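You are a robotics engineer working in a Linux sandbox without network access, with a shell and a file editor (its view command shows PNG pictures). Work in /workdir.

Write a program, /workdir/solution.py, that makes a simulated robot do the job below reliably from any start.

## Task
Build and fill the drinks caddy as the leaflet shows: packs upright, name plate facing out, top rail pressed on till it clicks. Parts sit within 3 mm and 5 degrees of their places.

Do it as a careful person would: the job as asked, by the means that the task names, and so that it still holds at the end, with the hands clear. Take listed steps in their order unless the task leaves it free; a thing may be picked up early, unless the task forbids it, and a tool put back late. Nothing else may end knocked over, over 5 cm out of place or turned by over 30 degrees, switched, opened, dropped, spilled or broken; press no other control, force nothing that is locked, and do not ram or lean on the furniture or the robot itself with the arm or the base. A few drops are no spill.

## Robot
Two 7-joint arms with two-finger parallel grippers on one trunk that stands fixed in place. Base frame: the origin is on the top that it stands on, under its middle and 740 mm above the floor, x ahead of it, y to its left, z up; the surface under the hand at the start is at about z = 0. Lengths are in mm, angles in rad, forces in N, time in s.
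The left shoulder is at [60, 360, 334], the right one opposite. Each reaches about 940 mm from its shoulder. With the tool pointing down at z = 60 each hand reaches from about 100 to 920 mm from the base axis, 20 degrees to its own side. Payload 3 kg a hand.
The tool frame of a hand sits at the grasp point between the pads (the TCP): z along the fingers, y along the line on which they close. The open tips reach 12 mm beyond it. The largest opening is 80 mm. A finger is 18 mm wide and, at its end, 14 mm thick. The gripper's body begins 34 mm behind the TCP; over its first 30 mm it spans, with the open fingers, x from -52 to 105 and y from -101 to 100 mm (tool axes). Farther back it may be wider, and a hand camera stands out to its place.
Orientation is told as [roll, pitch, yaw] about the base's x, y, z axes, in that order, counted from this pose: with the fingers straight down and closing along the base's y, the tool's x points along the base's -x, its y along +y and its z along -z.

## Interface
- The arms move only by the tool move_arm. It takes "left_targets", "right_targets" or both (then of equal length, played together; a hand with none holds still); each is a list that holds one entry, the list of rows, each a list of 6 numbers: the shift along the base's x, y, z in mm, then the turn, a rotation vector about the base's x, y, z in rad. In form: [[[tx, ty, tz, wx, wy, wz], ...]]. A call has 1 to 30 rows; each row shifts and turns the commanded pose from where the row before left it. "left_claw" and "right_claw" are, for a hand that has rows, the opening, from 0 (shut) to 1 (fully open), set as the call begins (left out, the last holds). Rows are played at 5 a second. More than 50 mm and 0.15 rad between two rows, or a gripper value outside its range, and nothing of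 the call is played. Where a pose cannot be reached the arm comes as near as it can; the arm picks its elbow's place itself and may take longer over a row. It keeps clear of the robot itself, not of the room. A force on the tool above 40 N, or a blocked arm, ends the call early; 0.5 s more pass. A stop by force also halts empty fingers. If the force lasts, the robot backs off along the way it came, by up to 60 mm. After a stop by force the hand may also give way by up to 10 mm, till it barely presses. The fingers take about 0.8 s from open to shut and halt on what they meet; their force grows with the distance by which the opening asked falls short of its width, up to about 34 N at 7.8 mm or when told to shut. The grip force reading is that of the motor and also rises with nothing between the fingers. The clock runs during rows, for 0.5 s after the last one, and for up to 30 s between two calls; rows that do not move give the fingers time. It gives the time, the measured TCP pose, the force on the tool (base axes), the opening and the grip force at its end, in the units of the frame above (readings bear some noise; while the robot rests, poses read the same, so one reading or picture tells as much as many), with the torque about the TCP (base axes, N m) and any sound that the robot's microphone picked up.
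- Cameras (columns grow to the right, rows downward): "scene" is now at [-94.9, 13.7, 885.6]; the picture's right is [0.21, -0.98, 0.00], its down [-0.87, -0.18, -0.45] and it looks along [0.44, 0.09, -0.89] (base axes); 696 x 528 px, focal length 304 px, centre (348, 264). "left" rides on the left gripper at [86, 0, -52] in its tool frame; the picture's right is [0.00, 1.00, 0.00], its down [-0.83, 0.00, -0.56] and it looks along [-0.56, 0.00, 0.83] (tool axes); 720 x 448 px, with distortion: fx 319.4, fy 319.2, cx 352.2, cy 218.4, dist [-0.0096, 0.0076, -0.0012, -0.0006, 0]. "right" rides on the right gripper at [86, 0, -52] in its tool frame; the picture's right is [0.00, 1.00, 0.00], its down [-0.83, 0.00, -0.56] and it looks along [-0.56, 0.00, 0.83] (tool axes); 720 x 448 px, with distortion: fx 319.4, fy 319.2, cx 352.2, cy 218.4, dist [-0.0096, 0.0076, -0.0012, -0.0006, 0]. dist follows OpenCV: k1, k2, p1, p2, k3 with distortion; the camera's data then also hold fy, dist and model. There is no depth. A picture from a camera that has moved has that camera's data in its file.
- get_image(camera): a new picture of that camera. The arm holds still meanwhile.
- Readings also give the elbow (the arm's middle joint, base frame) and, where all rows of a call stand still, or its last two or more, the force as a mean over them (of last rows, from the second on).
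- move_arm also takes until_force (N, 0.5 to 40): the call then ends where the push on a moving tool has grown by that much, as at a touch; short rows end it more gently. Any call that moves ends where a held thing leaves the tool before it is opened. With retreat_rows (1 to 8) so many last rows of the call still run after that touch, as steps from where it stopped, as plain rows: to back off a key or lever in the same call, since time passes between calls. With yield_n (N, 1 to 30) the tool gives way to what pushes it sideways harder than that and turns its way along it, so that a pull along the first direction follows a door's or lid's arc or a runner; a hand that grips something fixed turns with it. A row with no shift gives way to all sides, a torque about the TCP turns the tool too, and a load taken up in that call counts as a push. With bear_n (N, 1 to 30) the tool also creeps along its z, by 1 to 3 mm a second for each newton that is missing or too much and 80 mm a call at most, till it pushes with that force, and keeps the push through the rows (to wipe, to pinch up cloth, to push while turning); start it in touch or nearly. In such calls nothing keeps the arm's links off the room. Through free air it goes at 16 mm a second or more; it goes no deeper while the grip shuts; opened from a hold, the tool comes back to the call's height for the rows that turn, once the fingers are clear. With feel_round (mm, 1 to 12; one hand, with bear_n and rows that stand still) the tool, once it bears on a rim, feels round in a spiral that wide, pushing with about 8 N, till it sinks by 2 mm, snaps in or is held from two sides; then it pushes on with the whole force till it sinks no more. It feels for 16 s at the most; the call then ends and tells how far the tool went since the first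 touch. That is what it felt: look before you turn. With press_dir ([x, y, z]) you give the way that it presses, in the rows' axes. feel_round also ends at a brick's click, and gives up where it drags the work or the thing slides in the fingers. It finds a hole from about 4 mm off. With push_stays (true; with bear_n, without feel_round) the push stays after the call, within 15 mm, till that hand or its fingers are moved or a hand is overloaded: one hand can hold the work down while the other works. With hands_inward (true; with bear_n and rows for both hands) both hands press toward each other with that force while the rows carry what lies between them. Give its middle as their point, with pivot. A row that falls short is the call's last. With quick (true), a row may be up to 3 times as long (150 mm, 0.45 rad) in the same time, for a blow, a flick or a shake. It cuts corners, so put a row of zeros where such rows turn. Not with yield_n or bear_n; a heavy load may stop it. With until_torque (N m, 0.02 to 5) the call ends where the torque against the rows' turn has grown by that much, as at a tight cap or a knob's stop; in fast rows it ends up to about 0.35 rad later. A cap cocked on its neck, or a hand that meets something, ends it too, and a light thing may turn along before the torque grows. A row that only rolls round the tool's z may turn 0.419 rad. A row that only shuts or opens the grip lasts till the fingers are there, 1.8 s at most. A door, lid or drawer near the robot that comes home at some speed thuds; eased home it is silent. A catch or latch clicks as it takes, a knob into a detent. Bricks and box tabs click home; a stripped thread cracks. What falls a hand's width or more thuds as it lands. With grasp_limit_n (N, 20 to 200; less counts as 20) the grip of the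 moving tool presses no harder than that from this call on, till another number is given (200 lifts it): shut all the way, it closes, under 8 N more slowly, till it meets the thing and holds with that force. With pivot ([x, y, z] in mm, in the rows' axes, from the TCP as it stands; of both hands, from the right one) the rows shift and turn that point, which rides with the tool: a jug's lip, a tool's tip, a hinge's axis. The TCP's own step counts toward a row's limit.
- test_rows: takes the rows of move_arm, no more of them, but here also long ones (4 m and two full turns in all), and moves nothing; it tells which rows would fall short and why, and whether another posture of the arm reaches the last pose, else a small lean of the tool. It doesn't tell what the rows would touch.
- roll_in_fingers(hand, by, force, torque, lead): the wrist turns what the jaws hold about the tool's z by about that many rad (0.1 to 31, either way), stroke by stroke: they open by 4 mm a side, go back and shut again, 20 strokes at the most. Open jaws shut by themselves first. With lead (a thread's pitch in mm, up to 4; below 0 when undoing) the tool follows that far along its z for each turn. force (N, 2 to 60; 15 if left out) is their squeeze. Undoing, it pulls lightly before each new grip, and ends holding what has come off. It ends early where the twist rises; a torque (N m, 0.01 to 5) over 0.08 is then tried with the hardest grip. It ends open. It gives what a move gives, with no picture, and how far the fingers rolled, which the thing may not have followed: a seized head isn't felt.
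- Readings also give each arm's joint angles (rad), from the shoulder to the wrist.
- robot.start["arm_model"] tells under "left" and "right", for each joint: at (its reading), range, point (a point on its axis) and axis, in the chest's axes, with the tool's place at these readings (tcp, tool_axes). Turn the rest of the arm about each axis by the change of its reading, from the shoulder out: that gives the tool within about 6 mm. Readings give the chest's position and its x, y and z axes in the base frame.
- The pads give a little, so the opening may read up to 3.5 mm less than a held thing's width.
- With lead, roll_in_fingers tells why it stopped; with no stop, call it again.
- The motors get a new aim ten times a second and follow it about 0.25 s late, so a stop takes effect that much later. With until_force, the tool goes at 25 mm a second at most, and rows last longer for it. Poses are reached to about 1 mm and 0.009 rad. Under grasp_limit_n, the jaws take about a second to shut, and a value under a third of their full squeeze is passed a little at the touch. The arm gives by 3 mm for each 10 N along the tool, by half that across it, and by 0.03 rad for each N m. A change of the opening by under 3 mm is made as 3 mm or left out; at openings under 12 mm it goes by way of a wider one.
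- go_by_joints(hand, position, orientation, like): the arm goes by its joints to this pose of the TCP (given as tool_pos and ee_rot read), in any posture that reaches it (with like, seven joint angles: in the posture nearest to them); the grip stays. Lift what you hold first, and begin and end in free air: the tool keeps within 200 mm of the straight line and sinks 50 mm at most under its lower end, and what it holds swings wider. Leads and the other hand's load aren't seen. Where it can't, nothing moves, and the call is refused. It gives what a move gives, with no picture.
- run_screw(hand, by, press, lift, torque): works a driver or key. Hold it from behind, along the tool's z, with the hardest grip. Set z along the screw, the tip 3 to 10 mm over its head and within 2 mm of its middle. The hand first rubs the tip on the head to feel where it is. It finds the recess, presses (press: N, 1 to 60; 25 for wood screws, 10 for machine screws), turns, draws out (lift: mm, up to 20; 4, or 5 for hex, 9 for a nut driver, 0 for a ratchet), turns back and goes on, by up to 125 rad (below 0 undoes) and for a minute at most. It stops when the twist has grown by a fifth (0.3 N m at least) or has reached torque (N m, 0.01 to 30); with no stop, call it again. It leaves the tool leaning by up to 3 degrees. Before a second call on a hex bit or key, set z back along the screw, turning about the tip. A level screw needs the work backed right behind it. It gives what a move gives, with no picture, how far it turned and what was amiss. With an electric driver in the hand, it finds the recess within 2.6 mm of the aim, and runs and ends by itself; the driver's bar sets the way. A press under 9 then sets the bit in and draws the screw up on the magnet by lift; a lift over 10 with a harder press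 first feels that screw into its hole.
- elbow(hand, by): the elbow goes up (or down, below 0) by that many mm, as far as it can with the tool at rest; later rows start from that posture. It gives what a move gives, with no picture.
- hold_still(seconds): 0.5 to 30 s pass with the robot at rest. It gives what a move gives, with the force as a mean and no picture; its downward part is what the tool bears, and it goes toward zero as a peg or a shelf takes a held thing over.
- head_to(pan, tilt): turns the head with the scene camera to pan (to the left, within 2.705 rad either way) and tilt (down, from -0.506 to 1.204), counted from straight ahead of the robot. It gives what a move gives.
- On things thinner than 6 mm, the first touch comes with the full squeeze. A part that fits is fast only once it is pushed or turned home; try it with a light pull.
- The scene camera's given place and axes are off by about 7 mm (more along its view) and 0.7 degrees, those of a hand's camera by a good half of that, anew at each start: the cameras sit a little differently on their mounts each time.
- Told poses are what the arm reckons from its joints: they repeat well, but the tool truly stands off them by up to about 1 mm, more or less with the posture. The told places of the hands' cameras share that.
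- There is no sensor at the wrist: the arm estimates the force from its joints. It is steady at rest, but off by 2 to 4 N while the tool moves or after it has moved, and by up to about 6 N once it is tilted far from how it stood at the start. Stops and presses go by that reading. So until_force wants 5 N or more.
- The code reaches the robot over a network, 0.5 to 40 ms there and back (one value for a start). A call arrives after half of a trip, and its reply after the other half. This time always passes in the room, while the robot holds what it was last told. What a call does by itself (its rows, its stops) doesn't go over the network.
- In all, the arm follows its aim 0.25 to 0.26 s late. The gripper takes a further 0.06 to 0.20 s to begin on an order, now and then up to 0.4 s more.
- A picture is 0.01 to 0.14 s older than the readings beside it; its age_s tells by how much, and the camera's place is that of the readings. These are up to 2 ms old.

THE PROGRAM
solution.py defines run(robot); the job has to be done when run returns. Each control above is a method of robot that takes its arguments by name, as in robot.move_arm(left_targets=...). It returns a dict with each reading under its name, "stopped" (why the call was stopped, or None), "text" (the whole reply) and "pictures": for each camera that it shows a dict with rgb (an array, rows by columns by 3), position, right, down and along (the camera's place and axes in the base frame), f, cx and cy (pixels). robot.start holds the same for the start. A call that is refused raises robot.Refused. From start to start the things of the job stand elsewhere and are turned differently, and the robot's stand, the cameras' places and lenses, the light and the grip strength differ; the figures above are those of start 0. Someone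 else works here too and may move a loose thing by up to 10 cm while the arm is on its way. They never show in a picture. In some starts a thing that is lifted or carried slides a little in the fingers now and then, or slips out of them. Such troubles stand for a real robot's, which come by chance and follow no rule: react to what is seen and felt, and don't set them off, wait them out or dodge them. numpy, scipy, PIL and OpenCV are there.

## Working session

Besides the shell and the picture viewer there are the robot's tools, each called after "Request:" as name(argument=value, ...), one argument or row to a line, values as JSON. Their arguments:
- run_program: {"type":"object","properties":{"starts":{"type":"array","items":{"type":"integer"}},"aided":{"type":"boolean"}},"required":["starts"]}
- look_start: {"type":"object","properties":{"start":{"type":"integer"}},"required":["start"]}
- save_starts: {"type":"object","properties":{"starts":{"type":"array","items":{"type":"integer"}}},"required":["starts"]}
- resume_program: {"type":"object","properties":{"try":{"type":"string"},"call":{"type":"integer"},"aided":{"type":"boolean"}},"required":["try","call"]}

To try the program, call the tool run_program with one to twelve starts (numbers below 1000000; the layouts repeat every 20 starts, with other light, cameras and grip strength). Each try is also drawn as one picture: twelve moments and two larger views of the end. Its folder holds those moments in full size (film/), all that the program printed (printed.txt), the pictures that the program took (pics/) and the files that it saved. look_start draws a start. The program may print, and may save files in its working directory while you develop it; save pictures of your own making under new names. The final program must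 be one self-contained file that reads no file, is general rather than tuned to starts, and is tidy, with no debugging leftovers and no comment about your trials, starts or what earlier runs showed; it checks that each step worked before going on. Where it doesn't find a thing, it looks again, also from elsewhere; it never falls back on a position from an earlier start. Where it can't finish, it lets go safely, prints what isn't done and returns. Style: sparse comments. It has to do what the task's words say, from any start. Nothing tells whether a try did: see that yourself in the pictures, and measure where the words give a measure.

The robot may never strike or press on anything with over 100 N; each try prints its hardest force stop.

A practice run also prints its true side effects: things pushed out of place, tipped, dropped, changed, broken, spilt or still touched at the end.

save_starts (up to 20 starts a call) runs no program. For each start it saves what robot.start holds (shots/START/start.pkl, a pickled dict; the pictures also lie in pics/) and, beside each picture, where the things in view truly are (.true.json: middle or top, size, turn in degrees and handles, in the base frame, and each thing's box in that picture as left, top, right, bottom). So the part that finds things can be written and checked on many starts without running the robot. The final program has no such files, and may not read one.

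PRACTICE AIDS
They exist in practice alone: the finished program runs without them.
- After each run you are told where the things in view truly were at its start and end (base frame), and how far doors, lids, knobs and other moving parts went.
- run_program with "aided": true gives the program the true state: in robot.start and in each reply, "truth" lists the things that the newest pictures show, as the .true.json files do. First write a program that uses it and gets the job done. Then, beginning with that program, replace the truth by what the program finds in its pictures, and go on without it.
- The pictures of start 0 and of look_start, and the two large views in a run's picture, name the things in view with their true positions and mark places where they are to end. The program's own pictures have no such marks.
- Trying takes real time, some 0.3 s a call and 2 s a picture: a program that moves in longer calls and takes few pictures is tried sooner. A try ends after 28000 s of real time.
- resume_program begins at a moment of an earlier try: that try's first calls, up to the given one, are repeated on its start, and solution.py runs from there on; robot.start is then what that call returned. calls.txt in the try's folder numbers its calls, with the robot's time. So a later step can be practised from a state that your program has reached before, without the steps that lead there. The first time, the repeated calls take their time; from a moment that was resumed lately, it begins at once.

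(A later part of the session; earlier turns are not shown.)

```bash
cd /workdir && ls -la . src dev v runs | head -120 && cat src/a_geom.py
```

```text
.:
total 44
drwxr-xr-x  9 agent agent 4096 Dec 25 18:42 .
drwxr-xr-x 22 root  root  4096 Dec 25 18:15 ..
drwxr-xr-x  2 agent agent 4096 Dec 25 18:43 dev
drwxr-xr-x  2 agent agent 4096 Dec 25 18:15 pics
drwxr-xr-x  7 agent agent 4096 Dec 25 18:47 runs
drwxr-xr-x 22 agent agent 4096 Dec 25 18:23 shots
-rw-r--r--  1 agent agent 5539 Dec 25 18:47 solution.py
drwxr-xr-x  2 agent agent 4096 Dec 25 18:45 src
drwxr-xr-x  3 agent agent 4096 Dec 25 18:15 start0
drwxr-xr-x  2 agent agent 4096 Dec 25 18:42 v

dev:
total 44
drwxr-xr-x 2 agent agent 4096 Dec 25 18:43 .
drwxr-xr-x 9 agent agent 4096 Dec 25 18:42 ..
-rw-r--r-- 1 agent agent 2104 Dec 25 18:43 cal0.py
-rw-r--r-- 1 agent agent 1868 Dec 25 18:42 dv.py
-rw-r--r-- 1 agent agent 1671 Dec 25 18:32 kin0.py
-rw-r--r-- 1 agent agent 2156 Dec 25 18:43 metro.py
-rw-r--r-- 1 agent agent 1245 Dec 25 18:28 mont.py
-rw-r--r-- 1 agent agent 1040 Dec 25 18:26 mot0.py
-rw-r--r-- 1 agent agent 1261 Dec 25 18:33 mot1.py
-rwxr-xr-x 1 agent agent  113 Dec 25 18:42 r.sh
-rw-r--r-- 1 agent agent 1305 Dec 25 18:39 vis0.py

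runs:
total 28
drwxr-xr-x 7 agent agent 4096 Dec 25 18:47 .
drwxr-xr-x 9 agent agent 4096 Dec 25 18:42 ..
drwxr-xr-x 3 agent agent 4096 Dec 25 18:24 002_start13
drwxr-xr-x 4 agent agent 4096 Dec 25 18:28 003_start0
drwxr-xr-x 4 agent agent 4096 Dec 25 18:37 004_start0
drwxr-xr-x 4 agent agent 4096 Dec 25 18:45 005_start0
drwxr-xr-x 4 agent agent 4096 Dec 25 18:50 006_start0

src:
total 24
drwxr-xr-x 2 agent agent 4096 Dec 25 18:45 .
drwxr-xr-x 9 agent agent 4096 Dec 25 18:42 ..
-rw-r--r-- 1 agent agent 3433 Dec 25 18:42 a_geom.py
-rw-r--r-- 1 agent agent 1003 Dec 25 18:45 b_parts.py
-rw-r--r-- 1 agent agent 6503 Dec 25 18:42 c_vision.py

v:
total 25340
drwxr-xr-x 2 agent agent    4096 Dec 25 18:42 .
drwxr-xr-x 9 agent agent    4096 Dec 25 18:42 ..
-rw-r--r-- 1 agent agent 3275971 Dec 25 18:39 a.png
-rw-r--r-- 1 agent agent  801698 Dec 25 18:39 b.png
-rw-r--r-- 1 agent agent 3450910 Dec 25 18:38 c.png
-rw-r--r-- 1 agent agent 4027730 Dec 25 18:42 left.png
-rw-r--r-- 1 agent agent 3693323 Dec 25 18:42 right.png
-rw-r--r-- 1 agent agent 2125017 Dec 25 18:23 sc0.png
-rw-r--r-- 1 agent agent 2054665 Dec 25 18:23 sc1.png
-rw-r--r-- 1 agent agent 2159213 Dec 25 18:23 sc2.png
-rw-r--r-- 1 agent agent 2212599 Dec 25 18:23 sc3.png
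-rw-r--r-- 1 agent agent 2120638 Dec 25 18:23 sc4.png
"""Builds and fills the drinks caddy: name plate, walls, dividers, packs, top rail."""
import itertools

import cv2
import numpy as np
from scipy.spatial.transform import Rotation

PI = np.pi
EX, EY, EZ = np.eye(3)
CORNERS = np.array(list(itertools.product((-1.0, 1.0), repeat=3)))


# ---------------------------------------------------------------- geometry

def rot(vector):
    return cv2.Rodrigues(np.asarray(vector, float))[0]


def rotvec(matrix):
    return Rotation.from_matrix(matrix).as_rotvec()


def pose(p=(0, 0, 0), R=np.eye(3)):
    T = np.eye(4)
    T[:3, :3], T[:3, 3] = R, p
    return T


def flat(x, y, z, yaw=0.0):
    return pose((x, y, z), rot(EZ * yaw))


def inv(T):
    return pose(-T[:3, :3].T @ T[:3, 3], T[:3, :3].T)


def apply(T, points):
    return np.asarray(points) @ T[:3, :3].T + T[:3, 3]


def shifted(T, by):
    return pose(T[:3, 3] + by, T[:3, :3])


def nudged(T, twist):
    """T shifted and turned about its own origin, in outer axes."""
    return pose(T[:3, 3] + twist[:3], rot(twist[3:]) @ T[:3, :3])


def gap(A, B):
    """The twist that takes A to B."""
    return np.r_[B[:3, 3] - A[:3, 3], rotvec(B[:3, :3] @ A[:3, :3].T)]


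def yaw_of(T):
    return np.arctan2(T[1, 0], T[0, 0])


def wrap(angle):
    return (angle + PI) % (2 * PI) - PI


def norm(v):
    return np.linalg.norm(v, axis=-1)


def box(x, y, z):
    return np.array([x, y, z], float).T


def box_distance(points, boxes):
    """Signed distance of each point to the nearest of the boxes."""
    d = np.maximum(boxes[:, 0] - points[..., None, :], points[..., None, :] - boxes[:, 1])
    return (norm(np.maximum(d, 0)) + np.minimum(d.max(-1), 0)).min(-1)


def hidden(eye, points, boxes):
    """Whether a box lies between the eye and each point."""
    ray = (points - eye)[:, None, :]
    ray = np.where(np.abs(ray) < 1e-9, 1e-9, ray)
    a, b = (boxes[:, 0] - eye) / ray, (boxes[:, 1] - eye) / ray
    enter, leave = np.minimum(a, b).max(-1), np.maximum(a, b).min(-1)
    return ((enter < leave) & (leave > 0) & (enter < 1)).any(-1)


class Shape:
    """Solid boxes and the edges that show in a picture, in a part's own axes."""

    def __init__(self, boxes):
        self.boxes = np.array(boxes, float)
        self.lo, self.hi = self.boxes[:, 0].min(0), self.boxes[:, 1].max(0)
        self.edges = np.zeros((0, 13))

    def edge(self, a, b, face, other, bright=0):
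        """An edge between two faces; bright is 1 where `face` is the brighter side, -1 where darker."""
        a, b = np.array(a, float), np.array(b, float)
        cuts = np.linspace(a, b, int(np.ceil(norm(b - a) / 12)) + 1)
        rows = [np.r_[p, q, face, other, bright] for p, q in zip(cuts, cuts[1:])]
        self.edges = np.vstack([self.edges, rows])

    def rim(self, x, y, z, up=1, hole=False, bright=0, trim=0.8):
        """The four edges round a level rectangle."""
        out = -1 if hole else 1
        for i, s in enumerate((-out, out)):
            self.edge((x[0] + trim, y[i], z), (x[1] - trim, y[i], z), up * EZ, s * EY, bright)
            self.edge((x[i], y[0] + trim, z), (x[i], y[1] - trim, z), up * EZ, s * EX, bright)

    def uprights(self, x, y, z, notch=False):
        for (i, sx), (j, sy) in itertools.product(enumerate((-1, 1)), repeat=2):
            self.edge((x[i], y[j], z[0]), (x[i], y[j], z[1]), sy * EY, (-sx if notch else sx) * EX)


def around(middle, half):
    return middle - half, middle + half
```

```bash
cd /workdir && cat src/b_parts.py src/c_vision.py dev/r.sh dev/dv.py dev/cal0.py dev/metro.py dev/mont.py
```

```text
# ---------------------------------------------------------------- parts (mm; x along the part, z up from its foot)

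BASE_TOP, GROOVE_FLOOR = 18.0, 10.0
SIDE_Y, PLATE_Y, ROW_Y = 41.0, -61.0, 23.0
NOTCH_X = (-112.0, -56.0, 0.0, 56.0, 112.0)
PEG_X = 84.0


def base_shape():
    slots = [(around(0, 127.75), around(y, half)) for y, half in ((-SIDE_Y, 3.75), (0, 8.75), (SIDE_Y, 3.75))]
    slots.append((around(0, 45.5), around(PLATE_Y, 2.65)))
    shape = Shape([box((-138, 138), (-70, 70), (0, BASE_TOP))])
    shape.rim((-138, 138), (-70, 70), BASE_TOP)
    for x, y in slots:
        shape.rim(x, y, BASE_TOP, hole=True, bright=1)
    return shape


def finger_boxes(width):
    """Both fingers in the tool's axes, as stacked boxes."""
    steps = ((12, 2, 0, 16), (2, -7, 0, 19), (-7, -20, 7, 23), (-20, -40, 10, 27))
    return np.array([box((-10, 10), sorted((s * (width / 2 + inner), s * (width / 2 + outer))), (z1, z0))
                     for s in (-1, 1) for z0, z1, inner, outer in steps])


# ---------------------------------------------------------------- vision

class View:
    """One picture of a hand camera, with the tool's pose when it was taken."""

    def __init__(self, picture, arm):
        self.arm, self.width = arm, arm.width
        self.rgb = picture["rgb"].astype(np.float32)
        axes = Rotation.from_matrix(np.array([picture[k] for k in ("right", "down", "along")]).T)
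        self.told = pose(picture["position"], axes.as_matrix())
        self.tool = self.told @ inv(arm.mount)
        self.f = np.array([picture["f"], picture.get("fy", picture["f"])])
        self.centre = np.array([picture["cx"], picture["cy"]])
        self.dist = np.array(picture.get("dist", np.zeros(5)), float)
        self.size = np.array(self.rgb.shape[1::-1])

    @property
    def camera(self):
        return self.told @ self.arm.mount_error

    def project(self, points):
        c = apply(inv(self.camera), points)
        z = np.maximum(c[..., 2], 1.0)
        x, y = c[..., 0] / z, c[..., 1] / z
        r = np.minimum(x * x + y * y, 3.0)
        k1, k2, p1, p2 = self.dist[:4]
        g = 1 + r * (k1 + r * k2)
        uv = np.stack([x * g + 2 * p1 * x * y + p2 * (r + 2 * x * x),
                       y * g + 2 * p2 * x * y + p1 * (r + 2 * y * y)], -1)
        return np.where(c[..., 2:] > 10, uv * self.f + self.centre, -1e3)

    def sample(self, uv, image=None):
        image = self.rgb if image is None else image
        grid = uv.reshape(len(uv), -1, 2).astype(np.float32)
        out = cv2.remap(image, grid, None, cv2.INTER_LINEAR, borderMode=cv2.BORDER_REPLICATE)
        return out.reshape(uv.shape[:-1] + image.shape[2:])

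    def sees(self, points, screens=(), slack=1.5):
        """Which points lie in the picture and behind neither the fingers nor a (shape, pose) of screens."""
        uv = self.project(points)
        ok = ((uv > 4) & (uv < self.size - 5)).all(-1)
        eye = self.camera[:3, 3]
        grow = np.array([[-1.0], [1.0]])
        solids = [(finger_boxes(self.width) + grow * (slack + self.arm.doubt), self.tool)]
        solids += [(shape.boxes - grow * 0.6, T) for shape, T in screens]
        for boxes, T in solids:
            back = inv(T)
            ok[ok] = ~hidden(apply(back, eye), apply(back, points[ok]), boxes)
        return ok


class Edges:
    """Contrast profiles across the visible edges of a shape, in one view."""
    STEP = 0.5

    def __init__(self, view, shape, T, reach, screens=()):
        e, R, camera = shape.edges, T[:3, :3], view.camera
        a, b = apply(T, e[:, :3]), apply(T, e[:, 3:6])
        ray = camera[:3, 3] - (a + b) / 2
        ray /= norm(ray)[:, None]
        facing = np.stack([(ray * (e[:, k:k + 3] @ R.T)).sum(1) for k in (6, 9)], 1)
        along = view.project(b) - view.project(a)
        ok = (facing.max(1) > 0.05) & (norm(along) > 2.5)
        for end in (a, b):
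            ok[ok] = view.sees(end[ok], [(shape, T), *screens])
        self.view, self.index, self.count = view, np.flatnonzero(ok), ok.sum()
        if not self.count:
            return
        e, a, b, along, facing = e[ok], a[ok], b[ok], along[ok], facing[ok]
        self.points = (a + b) / 2
        self.weight = np.minimum(norm(along), 20) / 20
        normal = along[:, ::-1] * (1, -1) / norm(along)[:, None]
        c = apply(inv(camera), self.points)
        slope = normal * view.f / c[:, 2:]
        self.slope = np.c_[slope, -(slope * c[:, :2]).sum(1) / c[:, 2]] @ camera[:3, :3].T

        self.half = int(reach / self.STEP) + 2
        offsets = np.arange(-self.half - 2, self.half + 3) * self.STEP
        line = view.project(a[:, None] + (b - a)[:, None] * np.linspace(0.05, 0.95, 9)[:, None])
        colour = view.sample(line[:, :, None] + normal[:, None, None] * offsets[:, None]).mean(1)
        change = (colour[:, 4:] + colour[:, 3:-1] - colour[:, 1:-3] - colour[:, :-4]) / 3
        change /= colour.mean(2, keepdims=True).mean(1, keepdims=True) + 12
        grey = change.mean(2)
        tint = norm(change - grey[..., None])
        inward = -np.sign((self.slope * (e[:, 9:12] @ R.T)).sum(1))
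        sign = (e[:, 12] * inward * (facing[:, 0] > 0.05))[:, None]
        grey = np.where(sign == 0, grey, np.maximum(grey * sign, 0))
        self.contrast = np.hypot(grey, np.where(sign == 0, 1.0, 0.5) * tint)
        self.response = self.contrast ** 2 / (self.contrast ** 2 + 0.04 ** 2)

    def jacobian(self, origin):
        return np.c_[self.slope, np.cross(self.points - origin, self.slope)]

    def score(self, shift):
        """Summed response with the edges moved by shift (..., count) pixels."""
        k = np.clip(np.rint(shift / self.STEP).astype(int) + self.half, 0, 2 * self.half)
        sharp = self.response * self.contrast / (cv2.dilate(self.contrast, np.ones((1, 7))) + 1e-6)
        return (sharp[np.arange(self.count), k] * self.weight).sum(-1)

    def match(self, spread):
        """Offset in pixels to the likeliest contrast peak of each edge, and that peak's response."""
        c = self.contrast
        at = np.arange(1 - self.half, self.half) * self.STEP
        peak = (c[:, 1:-1] >= c[:, :-2]) & (c[:, 1:-1] > c[:, 2:])
        merit = peak * np.sqrt(c[:, 1:-1]) * np.exp(-0.5 * (at / spread) ** 2)
        k, rows = merit.argmax(1), np.arange(self.count)
        lo, mid, hi = c[rows, k], c[rows, k + 1], c[rows, k + 2]
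        fine = np.clip(0.5 * (lo - hi) / np.minimum(lo - 2 * mid + hi, -1e-9), -0.5, 0.5)
        return at[k] + fine * self.STEP, self.response[rows, k + 1] * peak[rows, k]

    def equations(self, origin, spread):
        """Normal equations for the twist of the shape about origin."""
        offset, response = self.match(spread)
        w = self.weight * response * np.maximum(1 - (offset / (2 * spread)) ** 2, 0) ** 2
        J = self.jacobian(origin)
        self.support = (self.weight * response * (np.abs(offset) < 1.2)).sum()
        return J.T @ (J * w[:, None]) / PIXEL_NOISE ** 2, J.T @ (w * offset) / PIXEL_NOISE ** 2


PIXEL_NOISE = 0.7
POSE_NOISE = np.array([0.4, 0.4, 0.4, 0.001, 0.001, 0.001])


def loosened(H, g):
    """Normal equations of one view, allowing for the error of the arm's told pose."""
    keep = np.eye(6) - H @ np.linalg.inv(H + np.diag(POSE_NOISE ** -2.0))
    return keep @ H, keep @ g


def adjoint(T, origin):
    """Maps a twist in T's own axes to one about origin in outer axes."""
    R = T[:3, :3]
    A = np.kron(np.eye(2), R)
    A[:3, 3:] = np.cross(R.T, origin - T[:3, 3]).T
    return A
#!/bin/bash
cd /workdir; cat src/[a-y]_*.py dev/dv.py "$@" > /tmp/_r$$.py; python3 /tmp/_r$$.py; rm /tmp/_r$$.py
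import json,glob,os,sys,pickle,time
from PIL import Image
np.set_printoptions(precision=3,suppress=True,linewidth=170)
class FakeArm:
    def __init__(s,start,hand):
        p=start['pictures'][hand]
        ax=Rotation.from_matrix(np.array([p[k] for k in ('right','down','along')]).T).as_matrix()
        tool=pose(start[hand+'_tool_pos'],Rotation.from_euler('xyz',start[hand+'_ee_rot']).as_matrix()@np.diag([-1.,1,-1]))
        s.mount=inv(tool)@pose(p['position'],ax); s.mount_error=np.eye(4); s.width=80.; s.doubt=6.; s.name=hand
def loadpic(f):
    d=json.load(open(f.replace('.png','.json'))); d['rgb']=np.array(Image.open(f).convert('RGB')); return d
def getview(run,i,arms,width=80):
    f=glob.glob(f'{run}/pics/{i:03d}_[lr]*.png')[0]; h=f.split('_')[-1][:-4]
    arms[h].width=width
    v=View(loadpic(f),arms[h]); v.file=f; return v
def draw(v,items,scale=2,screens=(),gamma=0.8,crop=None):
    im=(255*(v.rgb/255)**gamma).astype(np.uint8); im=cv2.resize(im,None,fx=scale,fy=scale,interpolation=cv2.INTER_CUBIC)
    for shape,T in items:
        E=Edges(v,shape,T,4,screens)
        if not E.count: continue
        off,r=E.match(1.5)
        for k,o,rr in zip(E.index,off,r):
            uv=(v.project(apply(T,shape.edges[k,:6].reshape(2,3)))+.5)*scale-.5
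            col=(0,255,0) if abs(o)<0.7 and rr>.3 else (255,255,0) if abs(o)<1.5 and rr>.3 else (255,0,0)
            m=uv.mean(0); uv=m+(uv-m)*0.6
            cv2.line(im,tuple((uv[0]*16).astype(int)),tuple((uv[1]*16).astype(int)),col,1,cv2.LINE_AA,4)
    return np.ascontiguousarray(im[::-1,::-1])
def save(ims,f='v/a.png',cols=2):
    h=max(i.shape[0] for i in ims); w=max(i.shape[1] for i in ims)
    M=np.zeros((h*((len(ims)+cols-1)//cols),w*cols,3),np.uint8)
    for k,i in enumerate(ims): M[(k//cols)*h:(k//cols)*h+i.shape[0],(k%cols)*w:(k%cols)*w+i.shape[1]]=i
    Image.fromarray(M).save(f)
start=pickle.load(open('shots/0/start.pkl','rb'))
arms={h:FakeArm(start,h) for h in ('left','right')}
for h in arms: print(arms[h].mount)
S=base_shape()
def calib(views,items,arm,spreads=(6,4,3,2,1.5,1,1,1),zs=0.3):
    Ts=[T for _,T,_ in items]; T0=list(Ts)
    for sp in spreads:
        n=6+6*len(items); H=np.zeros((n,n)); g=np.zeros(n)
        pr=np.array([3,3,3,.007,.007,.007])**-2.
        H[:6,:6]+=np.diag(pr); g[:6]-=pr*np.r_[arm.mount_error[:3,3],rotvec(arm.mount_error[:3,:3])]
        for i,(s,_,sig) in enumerate(items):
            sl=slice(6+6*i,12+6*i); H[sl,sl]+=np.diag(np.array(sig)**-2.); g[sl]+=np.array(sig)**-2.*gap(Ts[i],T0[i])
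            for v in views:
                E=Edges(v,s,Ts[i],2*sp+1)
                if E.count<5: continue
                h,gg=loosened(*E.equations(Ts[i][:3,3],sp))
                A=np.zeros((6,n)); A[:,:6]=-adjoint(v.camera,Ts[i][:3,3]); A[:,sl]=np.eye(6)
                H+=A.T@h@A; g+=A.T@gg
        x=np.linalg.solve(H,g)
        arm.mount_error=arm.mount_error@pose(x[:3],rot(x[3:6]))
        Ts=[nudged(T,x[6+6*i:12+6*i]) for i,T in enumerate(Ts)]
    print('cal',arm.mount_error[:3,3],rotvec(arm.mount_error[:3,:3]),'sd',np.sqrt(np.diag(np.linalg.inv(H)))[:6])
    for T in Ts: print(T[:3,3],rotvec(T[:3,:3]))
    return Ts
def single(v,s,T):
    T0=T
    for sp in (2,1.5,1,1):
        E=Edges(v,s,T,2*sp+1); h,g=E.equations(T[:3,3],sp)
        T=nudged(T,np.linalg.solve(h+np.diag([1e-2]*3+[1e3]*3),g))
    o,r=E.match(1); m=(abs(o)<1.5)&(r>.5)
    print(v.file[-14:],gap(T0,T),'n',E.count,'sup %.2f'%(E.support/E.weight.sum()),'rms %.2f'%np.sqrt((o[m]**2).mean()))
    return T
if 0:
  vr=[getview('runs/004_start0',i,arms) for i in (52,54,56,59,61,63,66,68,70,73,75)]
  vl=[getview('runs/003_start0',i,arms) for i in (25,28,30,32,35,37,41)]+[getview('runs/004_start0',i,arms) for i in (3,15,17)]
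  for vs,a in ((vr,arms['right']),(vl,arms['left'])):
    T,=calib(vs,[(S,flat(294,171,0,-PI/2),[10,10,10,.02,.02,.1])],a)
    a.doubt=0
    Ts=[single(v,S,T) for v in vs]
    save([draw(v,[(S,T)],1.3) for v in vs[:6]],'v/%s.png'%a.name)
from scipy.optimize import least_squares
def metro(views,make,par,Ts,intr=False,free_pose=True,rounds=(2,1.5,1,1),screens=()):
    """make(par)->Shape with constant number of edges"""
    names=list(par); x=np.array([par[k] for k in names],float); x0=x.copy(); Ts=list(Ts); I=np.zeros(4)
    base=[(v.f.copy(),v.centre.copy(),v.dist.copy()) for v in views]
    for sp in rounds:
        S=make(dict(zip(names,x))); dE=[]
        for i in range(len(x)):
            y=x.copy(); y[i]+=1e-4; S2=make(dict(zip(names,y))); d=(S2.edges[:,:6]-S.edges[:,:6])/1e-4; dE.append((d[:,:3]+d[:,3:])/2)
        dE=np.array(dE)
        nv=len(views); n=len(x)+4+6*nv+6; H=np.zeros((n,n)); g=np.zeros(n); rs=[]
        for k,v in enumerate(views):
            E=Edges(v,S,Ts[k],2*sp+1,screens)
            if E.count<3: continue
            o,r=E.match(sp); w=E.weight*r*np.maximum(1-(o/(2*sp))**2,0)**2/.7**2
            J=np.zeros((E.count,n))
            J[:,:len(x)]=((dE[:,E.index]@Ts[k][:3,:3].T)*E.slope).sum(-1).T
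            uv=v.project(E.points)-v.centre
            ed=apply(Ts[k],S.edges[E.index,:6].reshape(-1,2,3)); al=v.project(ed[:,1])-v.project(ed[:,0]); nn=al[:,::-1]*(1,-1)/norm(al)[:,None]
            if intr: J[:,len(x):len(x)+4]=np.c_[(uv*nn).sum(1),nn,(uv*nn).sum(1)*(norm(uv)/319)**2]
            J[:,len(x)+4+6*k:len(x)+10+6*k]=E.jacobian(Ts[k][:3,3]); J[:,-6:]=E.jacobian(Ts[k][:3,3])
            H+=J.T@(J*w[:,None]); g+=J.T@(w*o); rs+=list(o[(abs(o)<1.5)&(r>.5)])
        pv=[1/5.**2]*3+[1/.02**2]*3 if free_pose else [1/.4**2]*3+[1/.002**2]*3
        H+=np.diag([1/3.**2]*len(x)+[1/.02**2,1/25,1/25,1/.02**2]+pv*nv+[1/5.**2]*3+[1/.02**2]*3)
        d=np.linalg.solve(H,g); x+=d[:len(x)]; I+=d[len(x):len(x)+4]
        for k,v in enumerate(views):
            Ts[k]=nudged(Ts[k],d[len(x)+4+6*k:len(x)+10+6*k]+d[-6:])
            v.f=base[k][0]*(1+I[0]); v.centre=base[k][1]+I[1:3]; v.dist=base[k][2]+[I[3],0,0,0,0]
    sd=np.sqrt(np.diag(np.linalg.inv(H)))
    print('rms',np.sqrt(np.mean(np.square(rs))),'intr',I,sd[len(x):len(x)+4])
    print('  '.join('%s %.2f(%.2f)'%(a,b,c) for a,b,c in zip(names,x,sd)))
    return dict(zip(names,x)),Ts
import sys
from PIL import Image, ImageDraw
import numpy as np
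def mont(files,out,cols=2,rot=True,scale=1.0,gamma=1.0):
    ims=[]
    for f in files:
        im=Image.open(f).convert('RGB')
        if rot and 'scene' not in f and 'film' not in f: im=im.rotate(180)
        if gamma!=1: im=Image.fromarray((255*(np.array(im)/255.)**gamma).astype(np.uint8))
        if scale!=1: im=im.resize((int(im.width*scale),int(im.height*scale)),Image.LANCZOS)
        ImageDraw.Draw(im).text((3,3),f.split('/')[-1],fill=(255,255,0))
        ims.append(im)
    w=max(i.width for i in ims); h=max(i.height for i in ims)
    M=Image.new('RGB',(w*cols,h*((len(ims)+cols-1)//cols)))
    for i,im in enumerate(ims): M.paste(im,((i%cols)*w,(i//cols)*h))
    M.save(out)
if __name__=='__main__':
    import argparse,glob
    a=argparse.ArgumentParser(); a.add_argument('dir'); a.add_argument('ids',nargs='*'); a.add_argument('-c',type=int,default=2); a.add_argument('-s',type=float,default=1); a.add_argument('-g',type=float,default=1); a.add_argument('-o',default='v/m.png'); a.add_argument('-n',action='store_true')
    a=a.parse_args()
    fs=[]
    for i in a.ids: fs+=sorted(glob.glob(f'{a.dir}/pics/{int(i):03d}_*.png'))
    mont(fs,a.o,a.c,not a.n,a.s,a.g)
```

```bash
cd /workdir && cat dev/mot1.py dev/kin0.py; cat solution.py; ls shots/0 shots/0/pics; cat shots/0/pics/*scene*.true.json | head -80
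```

```text
def yt(yaw,tilt=0,roll=0):
    # tilt>0: camera looks more straight down
    return Rot.from_euler('xyz',[roll,tilt,yaw]).as_matrix()@R0
class B2(B):
    def __init__(s,robot):
        B.__init__(s,robot); s.y={'left':(0,0,0),'right':(0,0,0)}
    def mv(s,h,p,yaw,tilt=0,roll=0,claw=None,**kw):
        p0,Ra=s.pose(h); a=np.array(s.y[h],float); b=np.array([yaw,tilt,roll],float); p=np.array(p,float)
        n=int(max(1,np.ceil(np.linalg.norm(p-p0)/45),np.ceil(np.abs(b-a).sum()/0.13)))
        rows=[]; Rp=Ra
        for i in range(1,n+1):
            Rn=yt(*(a+(b-a)*i/n)); rows.append(list((p-p0)/n)+list(Rot.from_matrix(Rn@Rp.T).as_rotvec())); Rp=Rn
        while rows:
            k={h+'_targets':[rows[:30]]}; rows=rows[30:]
            if claw is not None: k[h+'_claw']=claw
            s.last=s.r.move_arm(**k,**kw)
        s.y[h]=tuple(b)
        pp,RR=s.pose(h)
        print(h,p,b,'err',np.round(pp-p,1),np.round(Rot.from_matrix(RR@yt(*b).T).as_rotvec(),3),s.last['stopped'],s.last[h+'_force'],s.last[h+'_joint angles'],'t',s.last['time_s'])
        extra=[l for l in s.last['text'].split('\n') if not l.startswith(('left_','right_','chest','head','time_s','left joints','right joints'))]
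        if extra: print('    ',extra)
        return s.last
def skew(w): return np.array([[0,-w[2],w[1]],[w[2],0,-w[0]],[-w[1],w[0],0]])
class Kin:
    def __init__(s,m,chest=np.array([0,0,334.])):
        s.q0=np.array(m['at']); s.rng=np.array(m['range']); s.P=np.array(m['point'])+chest
        s.A=np.array(m['axis']); s.A/=np.linalg.norm(s.A,axis=1)[:,None]
        s.tcp=np.array(m['tcp'])+chest; s.R=np.array(m['tool_axes']).T
        s.K=np.array([skew(a) for a in s.A]); s.K2=s.K@s.K
    def fk(s,q):
        d=np.asarray(q)-s.q0
        E=np.eye(3)+np.sin(d)[:,None,None]*s.K+(1-np.cos(d))[:,None,None]*s.K2
        R=np.eye(3); t=np.zeros(3); P=np.empty((7,3)); A=np.empty((7,3))
        for i in range(7):
            P[i]=R@s.P[i]+t; A[i]=R@s.A[i]
            R=R@E[i]; t=P[i]-R@s.P[i]
        return R@s.tcp+t,R@s.R,P,A
    def ik(s,p,R,q,pref=None,it=100):
        q=np.array(q,float)
        for k in range(it):
            pc,Rc,P,A=s.fk(q)
            e=np.r_[(p-pc)/300,Rot.from_matrix(R@Rc.T).as_rotvec()]
            J=np.vstack([np.cross(A,pc-P).T/300,A.T])
            free=np.ones(7)
            for _ in range(3):
                Jf=J*free
                Ji=Jf.T@np.linalg.inv(Jf@Jf.T+1e-4*np.eye(6))
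                dq=Ji@e
                if pref is not None: dq+=0.3*free*((np.eye(7)-Ji@Jf)@(pref-q))
                dq*=min(1,0.3/np.abs(dq).max())
                bad=((q+dq<s.rng[:,0]+.03)&(dq<0)|(q+dq>s.rng[:,1]-.03)&(dq>0))
                if not bad.any(): break
                free[bad]=0
            q=np.clip(q+dq,s.rng[:,0]+.03,s.rng[:,1]-.03)
            if np.abs(dq).max()<1e-4: break
        pc,Rc,P,A=s.fk(q)
        return q,np.linalg.norm(p-pc)+300*Rot.from_matrix(R@Rc.T).magnitude()
import numpy as np, time
from scipy.spatial.transform import Rotation as Rot
R0=np.diag([-1.,1,-1])
def rpy(r,p,y): return Rot.from_euler('xyz',[r,p,y]).as_matrix()@R0
class B:
    def __init__(s,robot):
        s.r=robot; s.last=robot.start
    def pose(s,h):
        return np.array(s.last[h+'_tool_pos']), rpy(*s.last[h+'_ee_rot'])
    def go(s,h,p,R,claw=None,step=45,**kw):
        p0,Ra=s.pose(h)
        d=np.array(p,float)-p0; w=Rot.from_matrix(R@Ra.T).as_rotvec()
        n=int(max(1,np.ceil(np.linalg.norm(d)/step),np.ceil(np.linalg.norm(w)/0.14)))
        rows=[list(d/n)+list(w/n)]*n
        while rows:
            a={h+'_targets':[rows[:30]]}; rows=rows[30:]
            if claw is not None: a[h+'_claw']=claw
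            s.last=s.r.move_arm(**a,**kw)
        print(h,'want',np.round(p,1),'got',s.last[h+'_tool_pos'],s.last[h+'_ee_rot'],s.last['stopped'],s.last[h+'_force'],'t',s.last['time_s'],list(s.last.get('pictures',{}).keys()))
        return s.last
    def pic(s,c):
        r=s.r.get_image(camera=c)
        return r
def skew(w): return np.array([[0,-w[2],w[1]],[w[2],0,-w[0]],[-w[1],w[0],0]])
class Kin:
    def __init__(s,m,chest=np.array([0,0,334.])):
        s.q0=np.array(m['at']); s.rng=np.array(m['range']); s.P=np.array(m['point'])+chest
        s.A=np.array(m['axis']); s.A/=np.linalg.norm(s.A,axis=1)[:,None]
        s.tcp=np.array(m['tcp'])+chest; s.R=np.array(m['tool_axes']).T
        s.K=np.array([skew(a) for a in s.A]); s.K2=s.K@s.K
    def fk(s,q):
        d=np.asarray(q)-s.q0
        E=np.eye(3)+np.sin(d)[:,None,None]*s.K+(1-np.cos(d))[:,None,None]*s.K2
        R=np.eye(3); t=np.zeros(3); P=np.empty((7,3)); A=np.empty((7,3))
        for i in range(7):
            P[i]=R@s.P[i]+t; A[i]=R@s.A[i]
            R=R@E[i]; t=P[i]-R@s.P[i]
        return R@s.tcp+t,R@s.R,P,A
    def ik(s,p,R,q,pref=None,it=100):
        q=np.array(q,float)
        for k in range(it):
            pc,Rc,P,A=s.fk(q)
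            e=np.r_[(p-pc)/300,Rot.from_matrix(R@Rc.T).as_rotvec()]
            J=np.vstack([np.cross(A,pc-P).T/300,A.T])
            free=np.ones(7)
            for _ in range(3):
                Jf=J*free
                Ji=Jf.T@np.linalg.inv(Jf@Jf.T+1e-4*np.eye(6))
                dq=Ji@e
                if pref is not None: dq+=0.3*free*((np.eye(7)-Ji@Jf)@(pref-q))
                dq*=min(1,0.3/np.abs(dq).max())
                bad=((q+dq<s.rng[:,0]+.03)&(dq<0)|(q+dq>s.rng[:,1]-.03)&(dq>0))
                if not bad.any(): break
                free[bad]=0
            q=np.clip(q+dq,s.rng[:,0]+.03,s.rng[:,1]-.03)
            if np.abs(dq).max()<1e-4: break
        pc,Rc,P,A=s.fk(q)
        return q,np.linalg.norm(p-pc)+300*Rot.from_matrix(R@Rc.T).magnitude()
def yt(yaw,tilt=0,roll=0):
    # tilt>0: camera looks more straight down
    return Rot.from_euler('xyz',[roll,tilt,yaw]).as_matrix()@R0
class B2(B):
    def __init__(s,robot):
        B.__init__(s,robot); s.y={'left':(0,0,0),'right':(0,0,0)}
    def mv(s,h,p,yaw,tilt=0,roll=0,claw=None,**kw):
        p0,Ra=s.pose(h); a=np.array(s.y[h],float); b=np.array([yaw,tilt,roll],float); p=np.array(p,float)
        n=int(max(1,np.ceil(np.linalg.norm(p-p0)/45),np.ceil(np.abs(b-a).sum()/0.13)))
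        rows=[]; Rp=Ra
        for i in range(1,n+1):
            Rn=yt(*(a+(b-a)*i/n)); rows.append(list((p-p0)/n)+list(Rot.from_matrix(Rn@Rp.T).as_rotvec())); Rp=Rn
        while rows:
            k={h+'_targets':[rows[:30]]}; rows=rows[30:]
            if claw is not None: k[h+'_claw']=claw
            s.last=s.r.move_arm(**k,**kw)
        s.y[h]=tuple(b)
        pp,RR=s.pose(h)
        print(h,p,b,'err',np.round(pp-p,1),np.round(Rot.from_matrix(RR@yt(*b).T).as_rotvec(),3),s.last['stopped'],s.last[h+'_force'],s.last[h+'_joint angles'],'t',s.last['time_s'])
        extra=[l for l in s.last['text'].split('\n') if not l.startswith(('left_','right_','chest','head','time_s','left joints','right joints'))]
        if extra: print('    ',extra)
        return s.last
import json
def run(robot):
    b=B2(robot); pi=np.pi; log=[]
    b.mv('left',[480,420,300],0)
    b.mv('right',[350,-50,250],0,0)
    b.mv('right',[294,150,120],0.8,0)
    cum=np.zeros(6); p0,Ra=b.pose('right')
    def rel(tag,*rows,**kw):
        nonlocal cum
        t=b.last['time_s']
        b.last=robot.move_arm(right_targets=[[list(map(float,r)) for r in rows]],**kw); cum=cum+np.sum(rows,0)
        p,R=b.pose('right'); got=np.r_[p-p0,Rot.from_matrix(R@Ra.T).as_rotvec()]
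        f=lambda z:' '.join('%5.1f'%q for q in np.array(z)*[1,1,1,1e3,1e3,1e3])
        log.append('%-8s cmd %s | got %s | err %s dt %.1f %s'%(tag,f(cum),f(got),f(got-cum),b.last['time_s']-t,b.last['right_force']))
    Z=[0]*6
    rel('zero',Z); rel('zero',Z)
    for s in (10,-11,12,-13,14,-15,17,-19,21,-25,30,-31):
        rel('yaw',[0,0,0,0,0,s/1e3])
    for s in (1.1,-1.3,1.5,-1.7,1.9,-2.2,2.5,-2.8,3.3,-4,5,-5.3):
        rel('y',[0,s,0,0,0,0])
    for s in (12,-13,14,-15,17,-19,21,-17):
        rel('yawZ',[0,0,0,0,0,s/1e3],Z,Z)
    for s in (1.5,-1.7,1.9,-2.2,2.5,-2.8,3.3,-2.5):
        rel('yZ',[0,s,0,0,0,0],Z,Z)
    for s in (12,-13,14,-15,17,-19,21,-17):
        rel('both',[0,s/7,0,0,0,s/1e3],Z,Z)
    for s in (-1,-1,-1,1,1,1):
        rel('slow',*[[0,0,s*.5,0,0,0]]*10)
    for s in (-1,-1,1,1):
        rel('force',*[[0,0,s*2,0,0,0]]*5,until_force=6)
    for s in (-1,1,-1,1):
        rel('z40',[0,0,s*40,0,0,0]); rel('zero',Z)
    for s in (1,-1):
        rel('rot',*[[0,0,0,0,0,s*.14]]*5); rel('zero',Z); rel('zero',Z)
    open('log.txt','w').write('\n'.join(log))
shots/0:
pics
start.pkl

shots/0/pics:
000_left.json
000_left.png
000_left.true.json
000_right.json
000_right.png
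000_right.true.json
000_scene.json
000_scene.png
000_scene.true.json
{"time_s": 0.0, "things": [{"name": "caddy base", "centre": [294.0, 171.0, 9.0], "size": [276.0, 140.0, 18.0], "yaw": -90.0, "tilt": 0, "foot_top_z": [0.0, 18.0], "box": [276, 242, 370, 299]}, {"name": "long side", "centre": [228.0, 467.0, 37.0], "size": [254.0, 6.0, 54.0], "yaw": -87.0, "tilt": 0, "foot_top_z": [10.0, 64.0], "box": [225, 262, 268, 277]}, {"name": "long side", "centre": [293.0, 470.0, 37.0], "size": [254.0, 6.0, 54.0], "yaw": -87.0, "tilt": 0, "foot_top_z": [10.0, 64.0], "box": [198, 239, 273, 259]}, {"name": "thick middle wall", "centre": [363.0, 474.0, 44.0], "size": [254.0, 16.0, 68.0], "yaw": -87.0, "tilt": 0, "foot_top_z": [10.0, 78.0], "box": [200, 219, 279, 242]}, {"name": "dark divider", "centre": [226.0, -55.0, 33.0], "size": [6.0, 106.0, 46.0], "yaw": 0.0, "tilt": 0, "foot_top_z": [10.0, 56.0], "box": [373, 294, 411, 307]}, {"name": "dark divider", "centre": [226.0, -195.0, 33.0], "size": [6.0, 106.0, 46.0], "yaw": 0.0, "tilt": 0, "foot_top_z": [10.0, 56.0], "box": [419, 303, 460, 317]}, {"name": "dark divider", "centre": [272.0, -55.0, 33.0], "size": [6.0, 106.0, 46.0], "yaw": 0.0, "tilt": 0, "foot_top_z": [10.0, 56.0], "box": [376, 280, 413, 293]}, {"name": "dark divider", "centre": [272.0, -195.0, 33.0], "size": [6.0, 106.0, 46.0], "yaw": 0.0, "tilt": 0, "foot_top_z": [10.0, 56.0], "box": [421, 289, 460, 302]}, {"name": "dark divider", "centre": [318.0, -55.0, 33.0], "size": [6.0, 106.0, 46.0], "yaw": 0.0, "tilt": 0, "foot_top_z": [10.0, 56.0], "box": [378, 266, 414, 280]}, {"name": "name plate", "centre": [318.0, -195.0, 27.0], "size": [90.0, 4.0, 34.0], "yaw": -90.0, "tilt": 0, "foot_top_z": [10.0, 44.0], "box": [425, 277, 457, 288]}, {"name": "orange drink pack", "centre":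 [377.0, -160.0, 51.0], "size": [46.0, 26.0, 82.0], "yaw": -152.0, "tilt": 0, "foot_top_z": [10.0, 92.0], "box": [423, 247, 443, 273]}, {"name": "cocoa drink pack", "centre": [447.0, 41.0, 41.0], "size": [46.0, 26.0, 82.0], "yaw": -169.0, "tilt": 0, "foot_top_z": [0.0, 82.0], "box": [368, 219, 378, 244]}, {"name": "lemon drink pack", "centre": [529.0, -315.0, 23.0], "size": [46.0, 26.0, 82.0], "yaw": 56.0, "tilt": 90, "foot_top_z": [0.0, 46.0], "box": [467, 221, 495, 245]}, {"name": "mint drink pack", "centre": [364.0, -71.0, 51.0], "size": [46.0, 26.0, 82.0], "yaw": -89.0, "tilt": 0, "foot_top_z": [10.0, 92.0], "box": [394, 248, 414, 269]}, {"name": "berry drink pack", "centre": [402.0, -327.0, 23.0], "size": [46.0, 26.0, 82.0], "yaw": 105.0, "tilt": 90, "foot_top_z": [0.0, 46.0], "box": [468, 260, 501, 274]}, {"name": "coffee drink pack", "centre": [463.0, -125.0, 51.0], "size": [46.0, 26.0, 82.0], "yaw": 5.0, "tilt": 0, "foot_top_z": [10.0, 92.0], "box": [417, 222, 431, 248]}]}
```

```bash
cd /workdir && python3 dev/mont.py runs/004_start0 3 8 12 19 21 27 -o v/a.png -s 1.3 -g 0.8 -c 2; ls start0/pics; ls runs/004_start0 runs/004_start0/pics | head -80
```

```text
000_left.json
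000_left.png
000_right.json
000_right.png
000_scene.json
000_scene.png
runs/004_start0:
calls.txt
film
film.png
pics
printed.txt
solution.py

runs/004_start0/pics:
000_left.json
000_left.png
000_right.json
000_right.png
000_scene.json
000_scene.png
003_left.json
003_left.png
005_left.json
005_left.png
008_left.json
008_left.png
010_left.json
010_left.png
012_left.json
012_left.png
015_left.json
015_left.png
017_left.json
017_left.png
019_left.json
019_left.png
021_left.json
021_left.png
025_left.json
025_left.png
027_left.json
027_left.png
052_right.json
052_right.png
054_right.json
054_right.png
056_right.json
056_right.png
059_right.json
059_right.png
061_right.json
061_right.png
063_right.json
063_right.png
066_right.json
066_right.png
068_right.json
068_right.png
070_right.json
070_right.png
073_right.json
073_right.png
075_right.json
075_right.png
078_right.json
078_right.png
080_right.json
080_right.png
085_right.json
085_right.png
087_right.json
087_right.png
090_right.json
090_right.png
093_right.json
093_right.png
094_left.json
094_left.png
097_right.json
097_right.png
099_scene.json
099_scene.png
```

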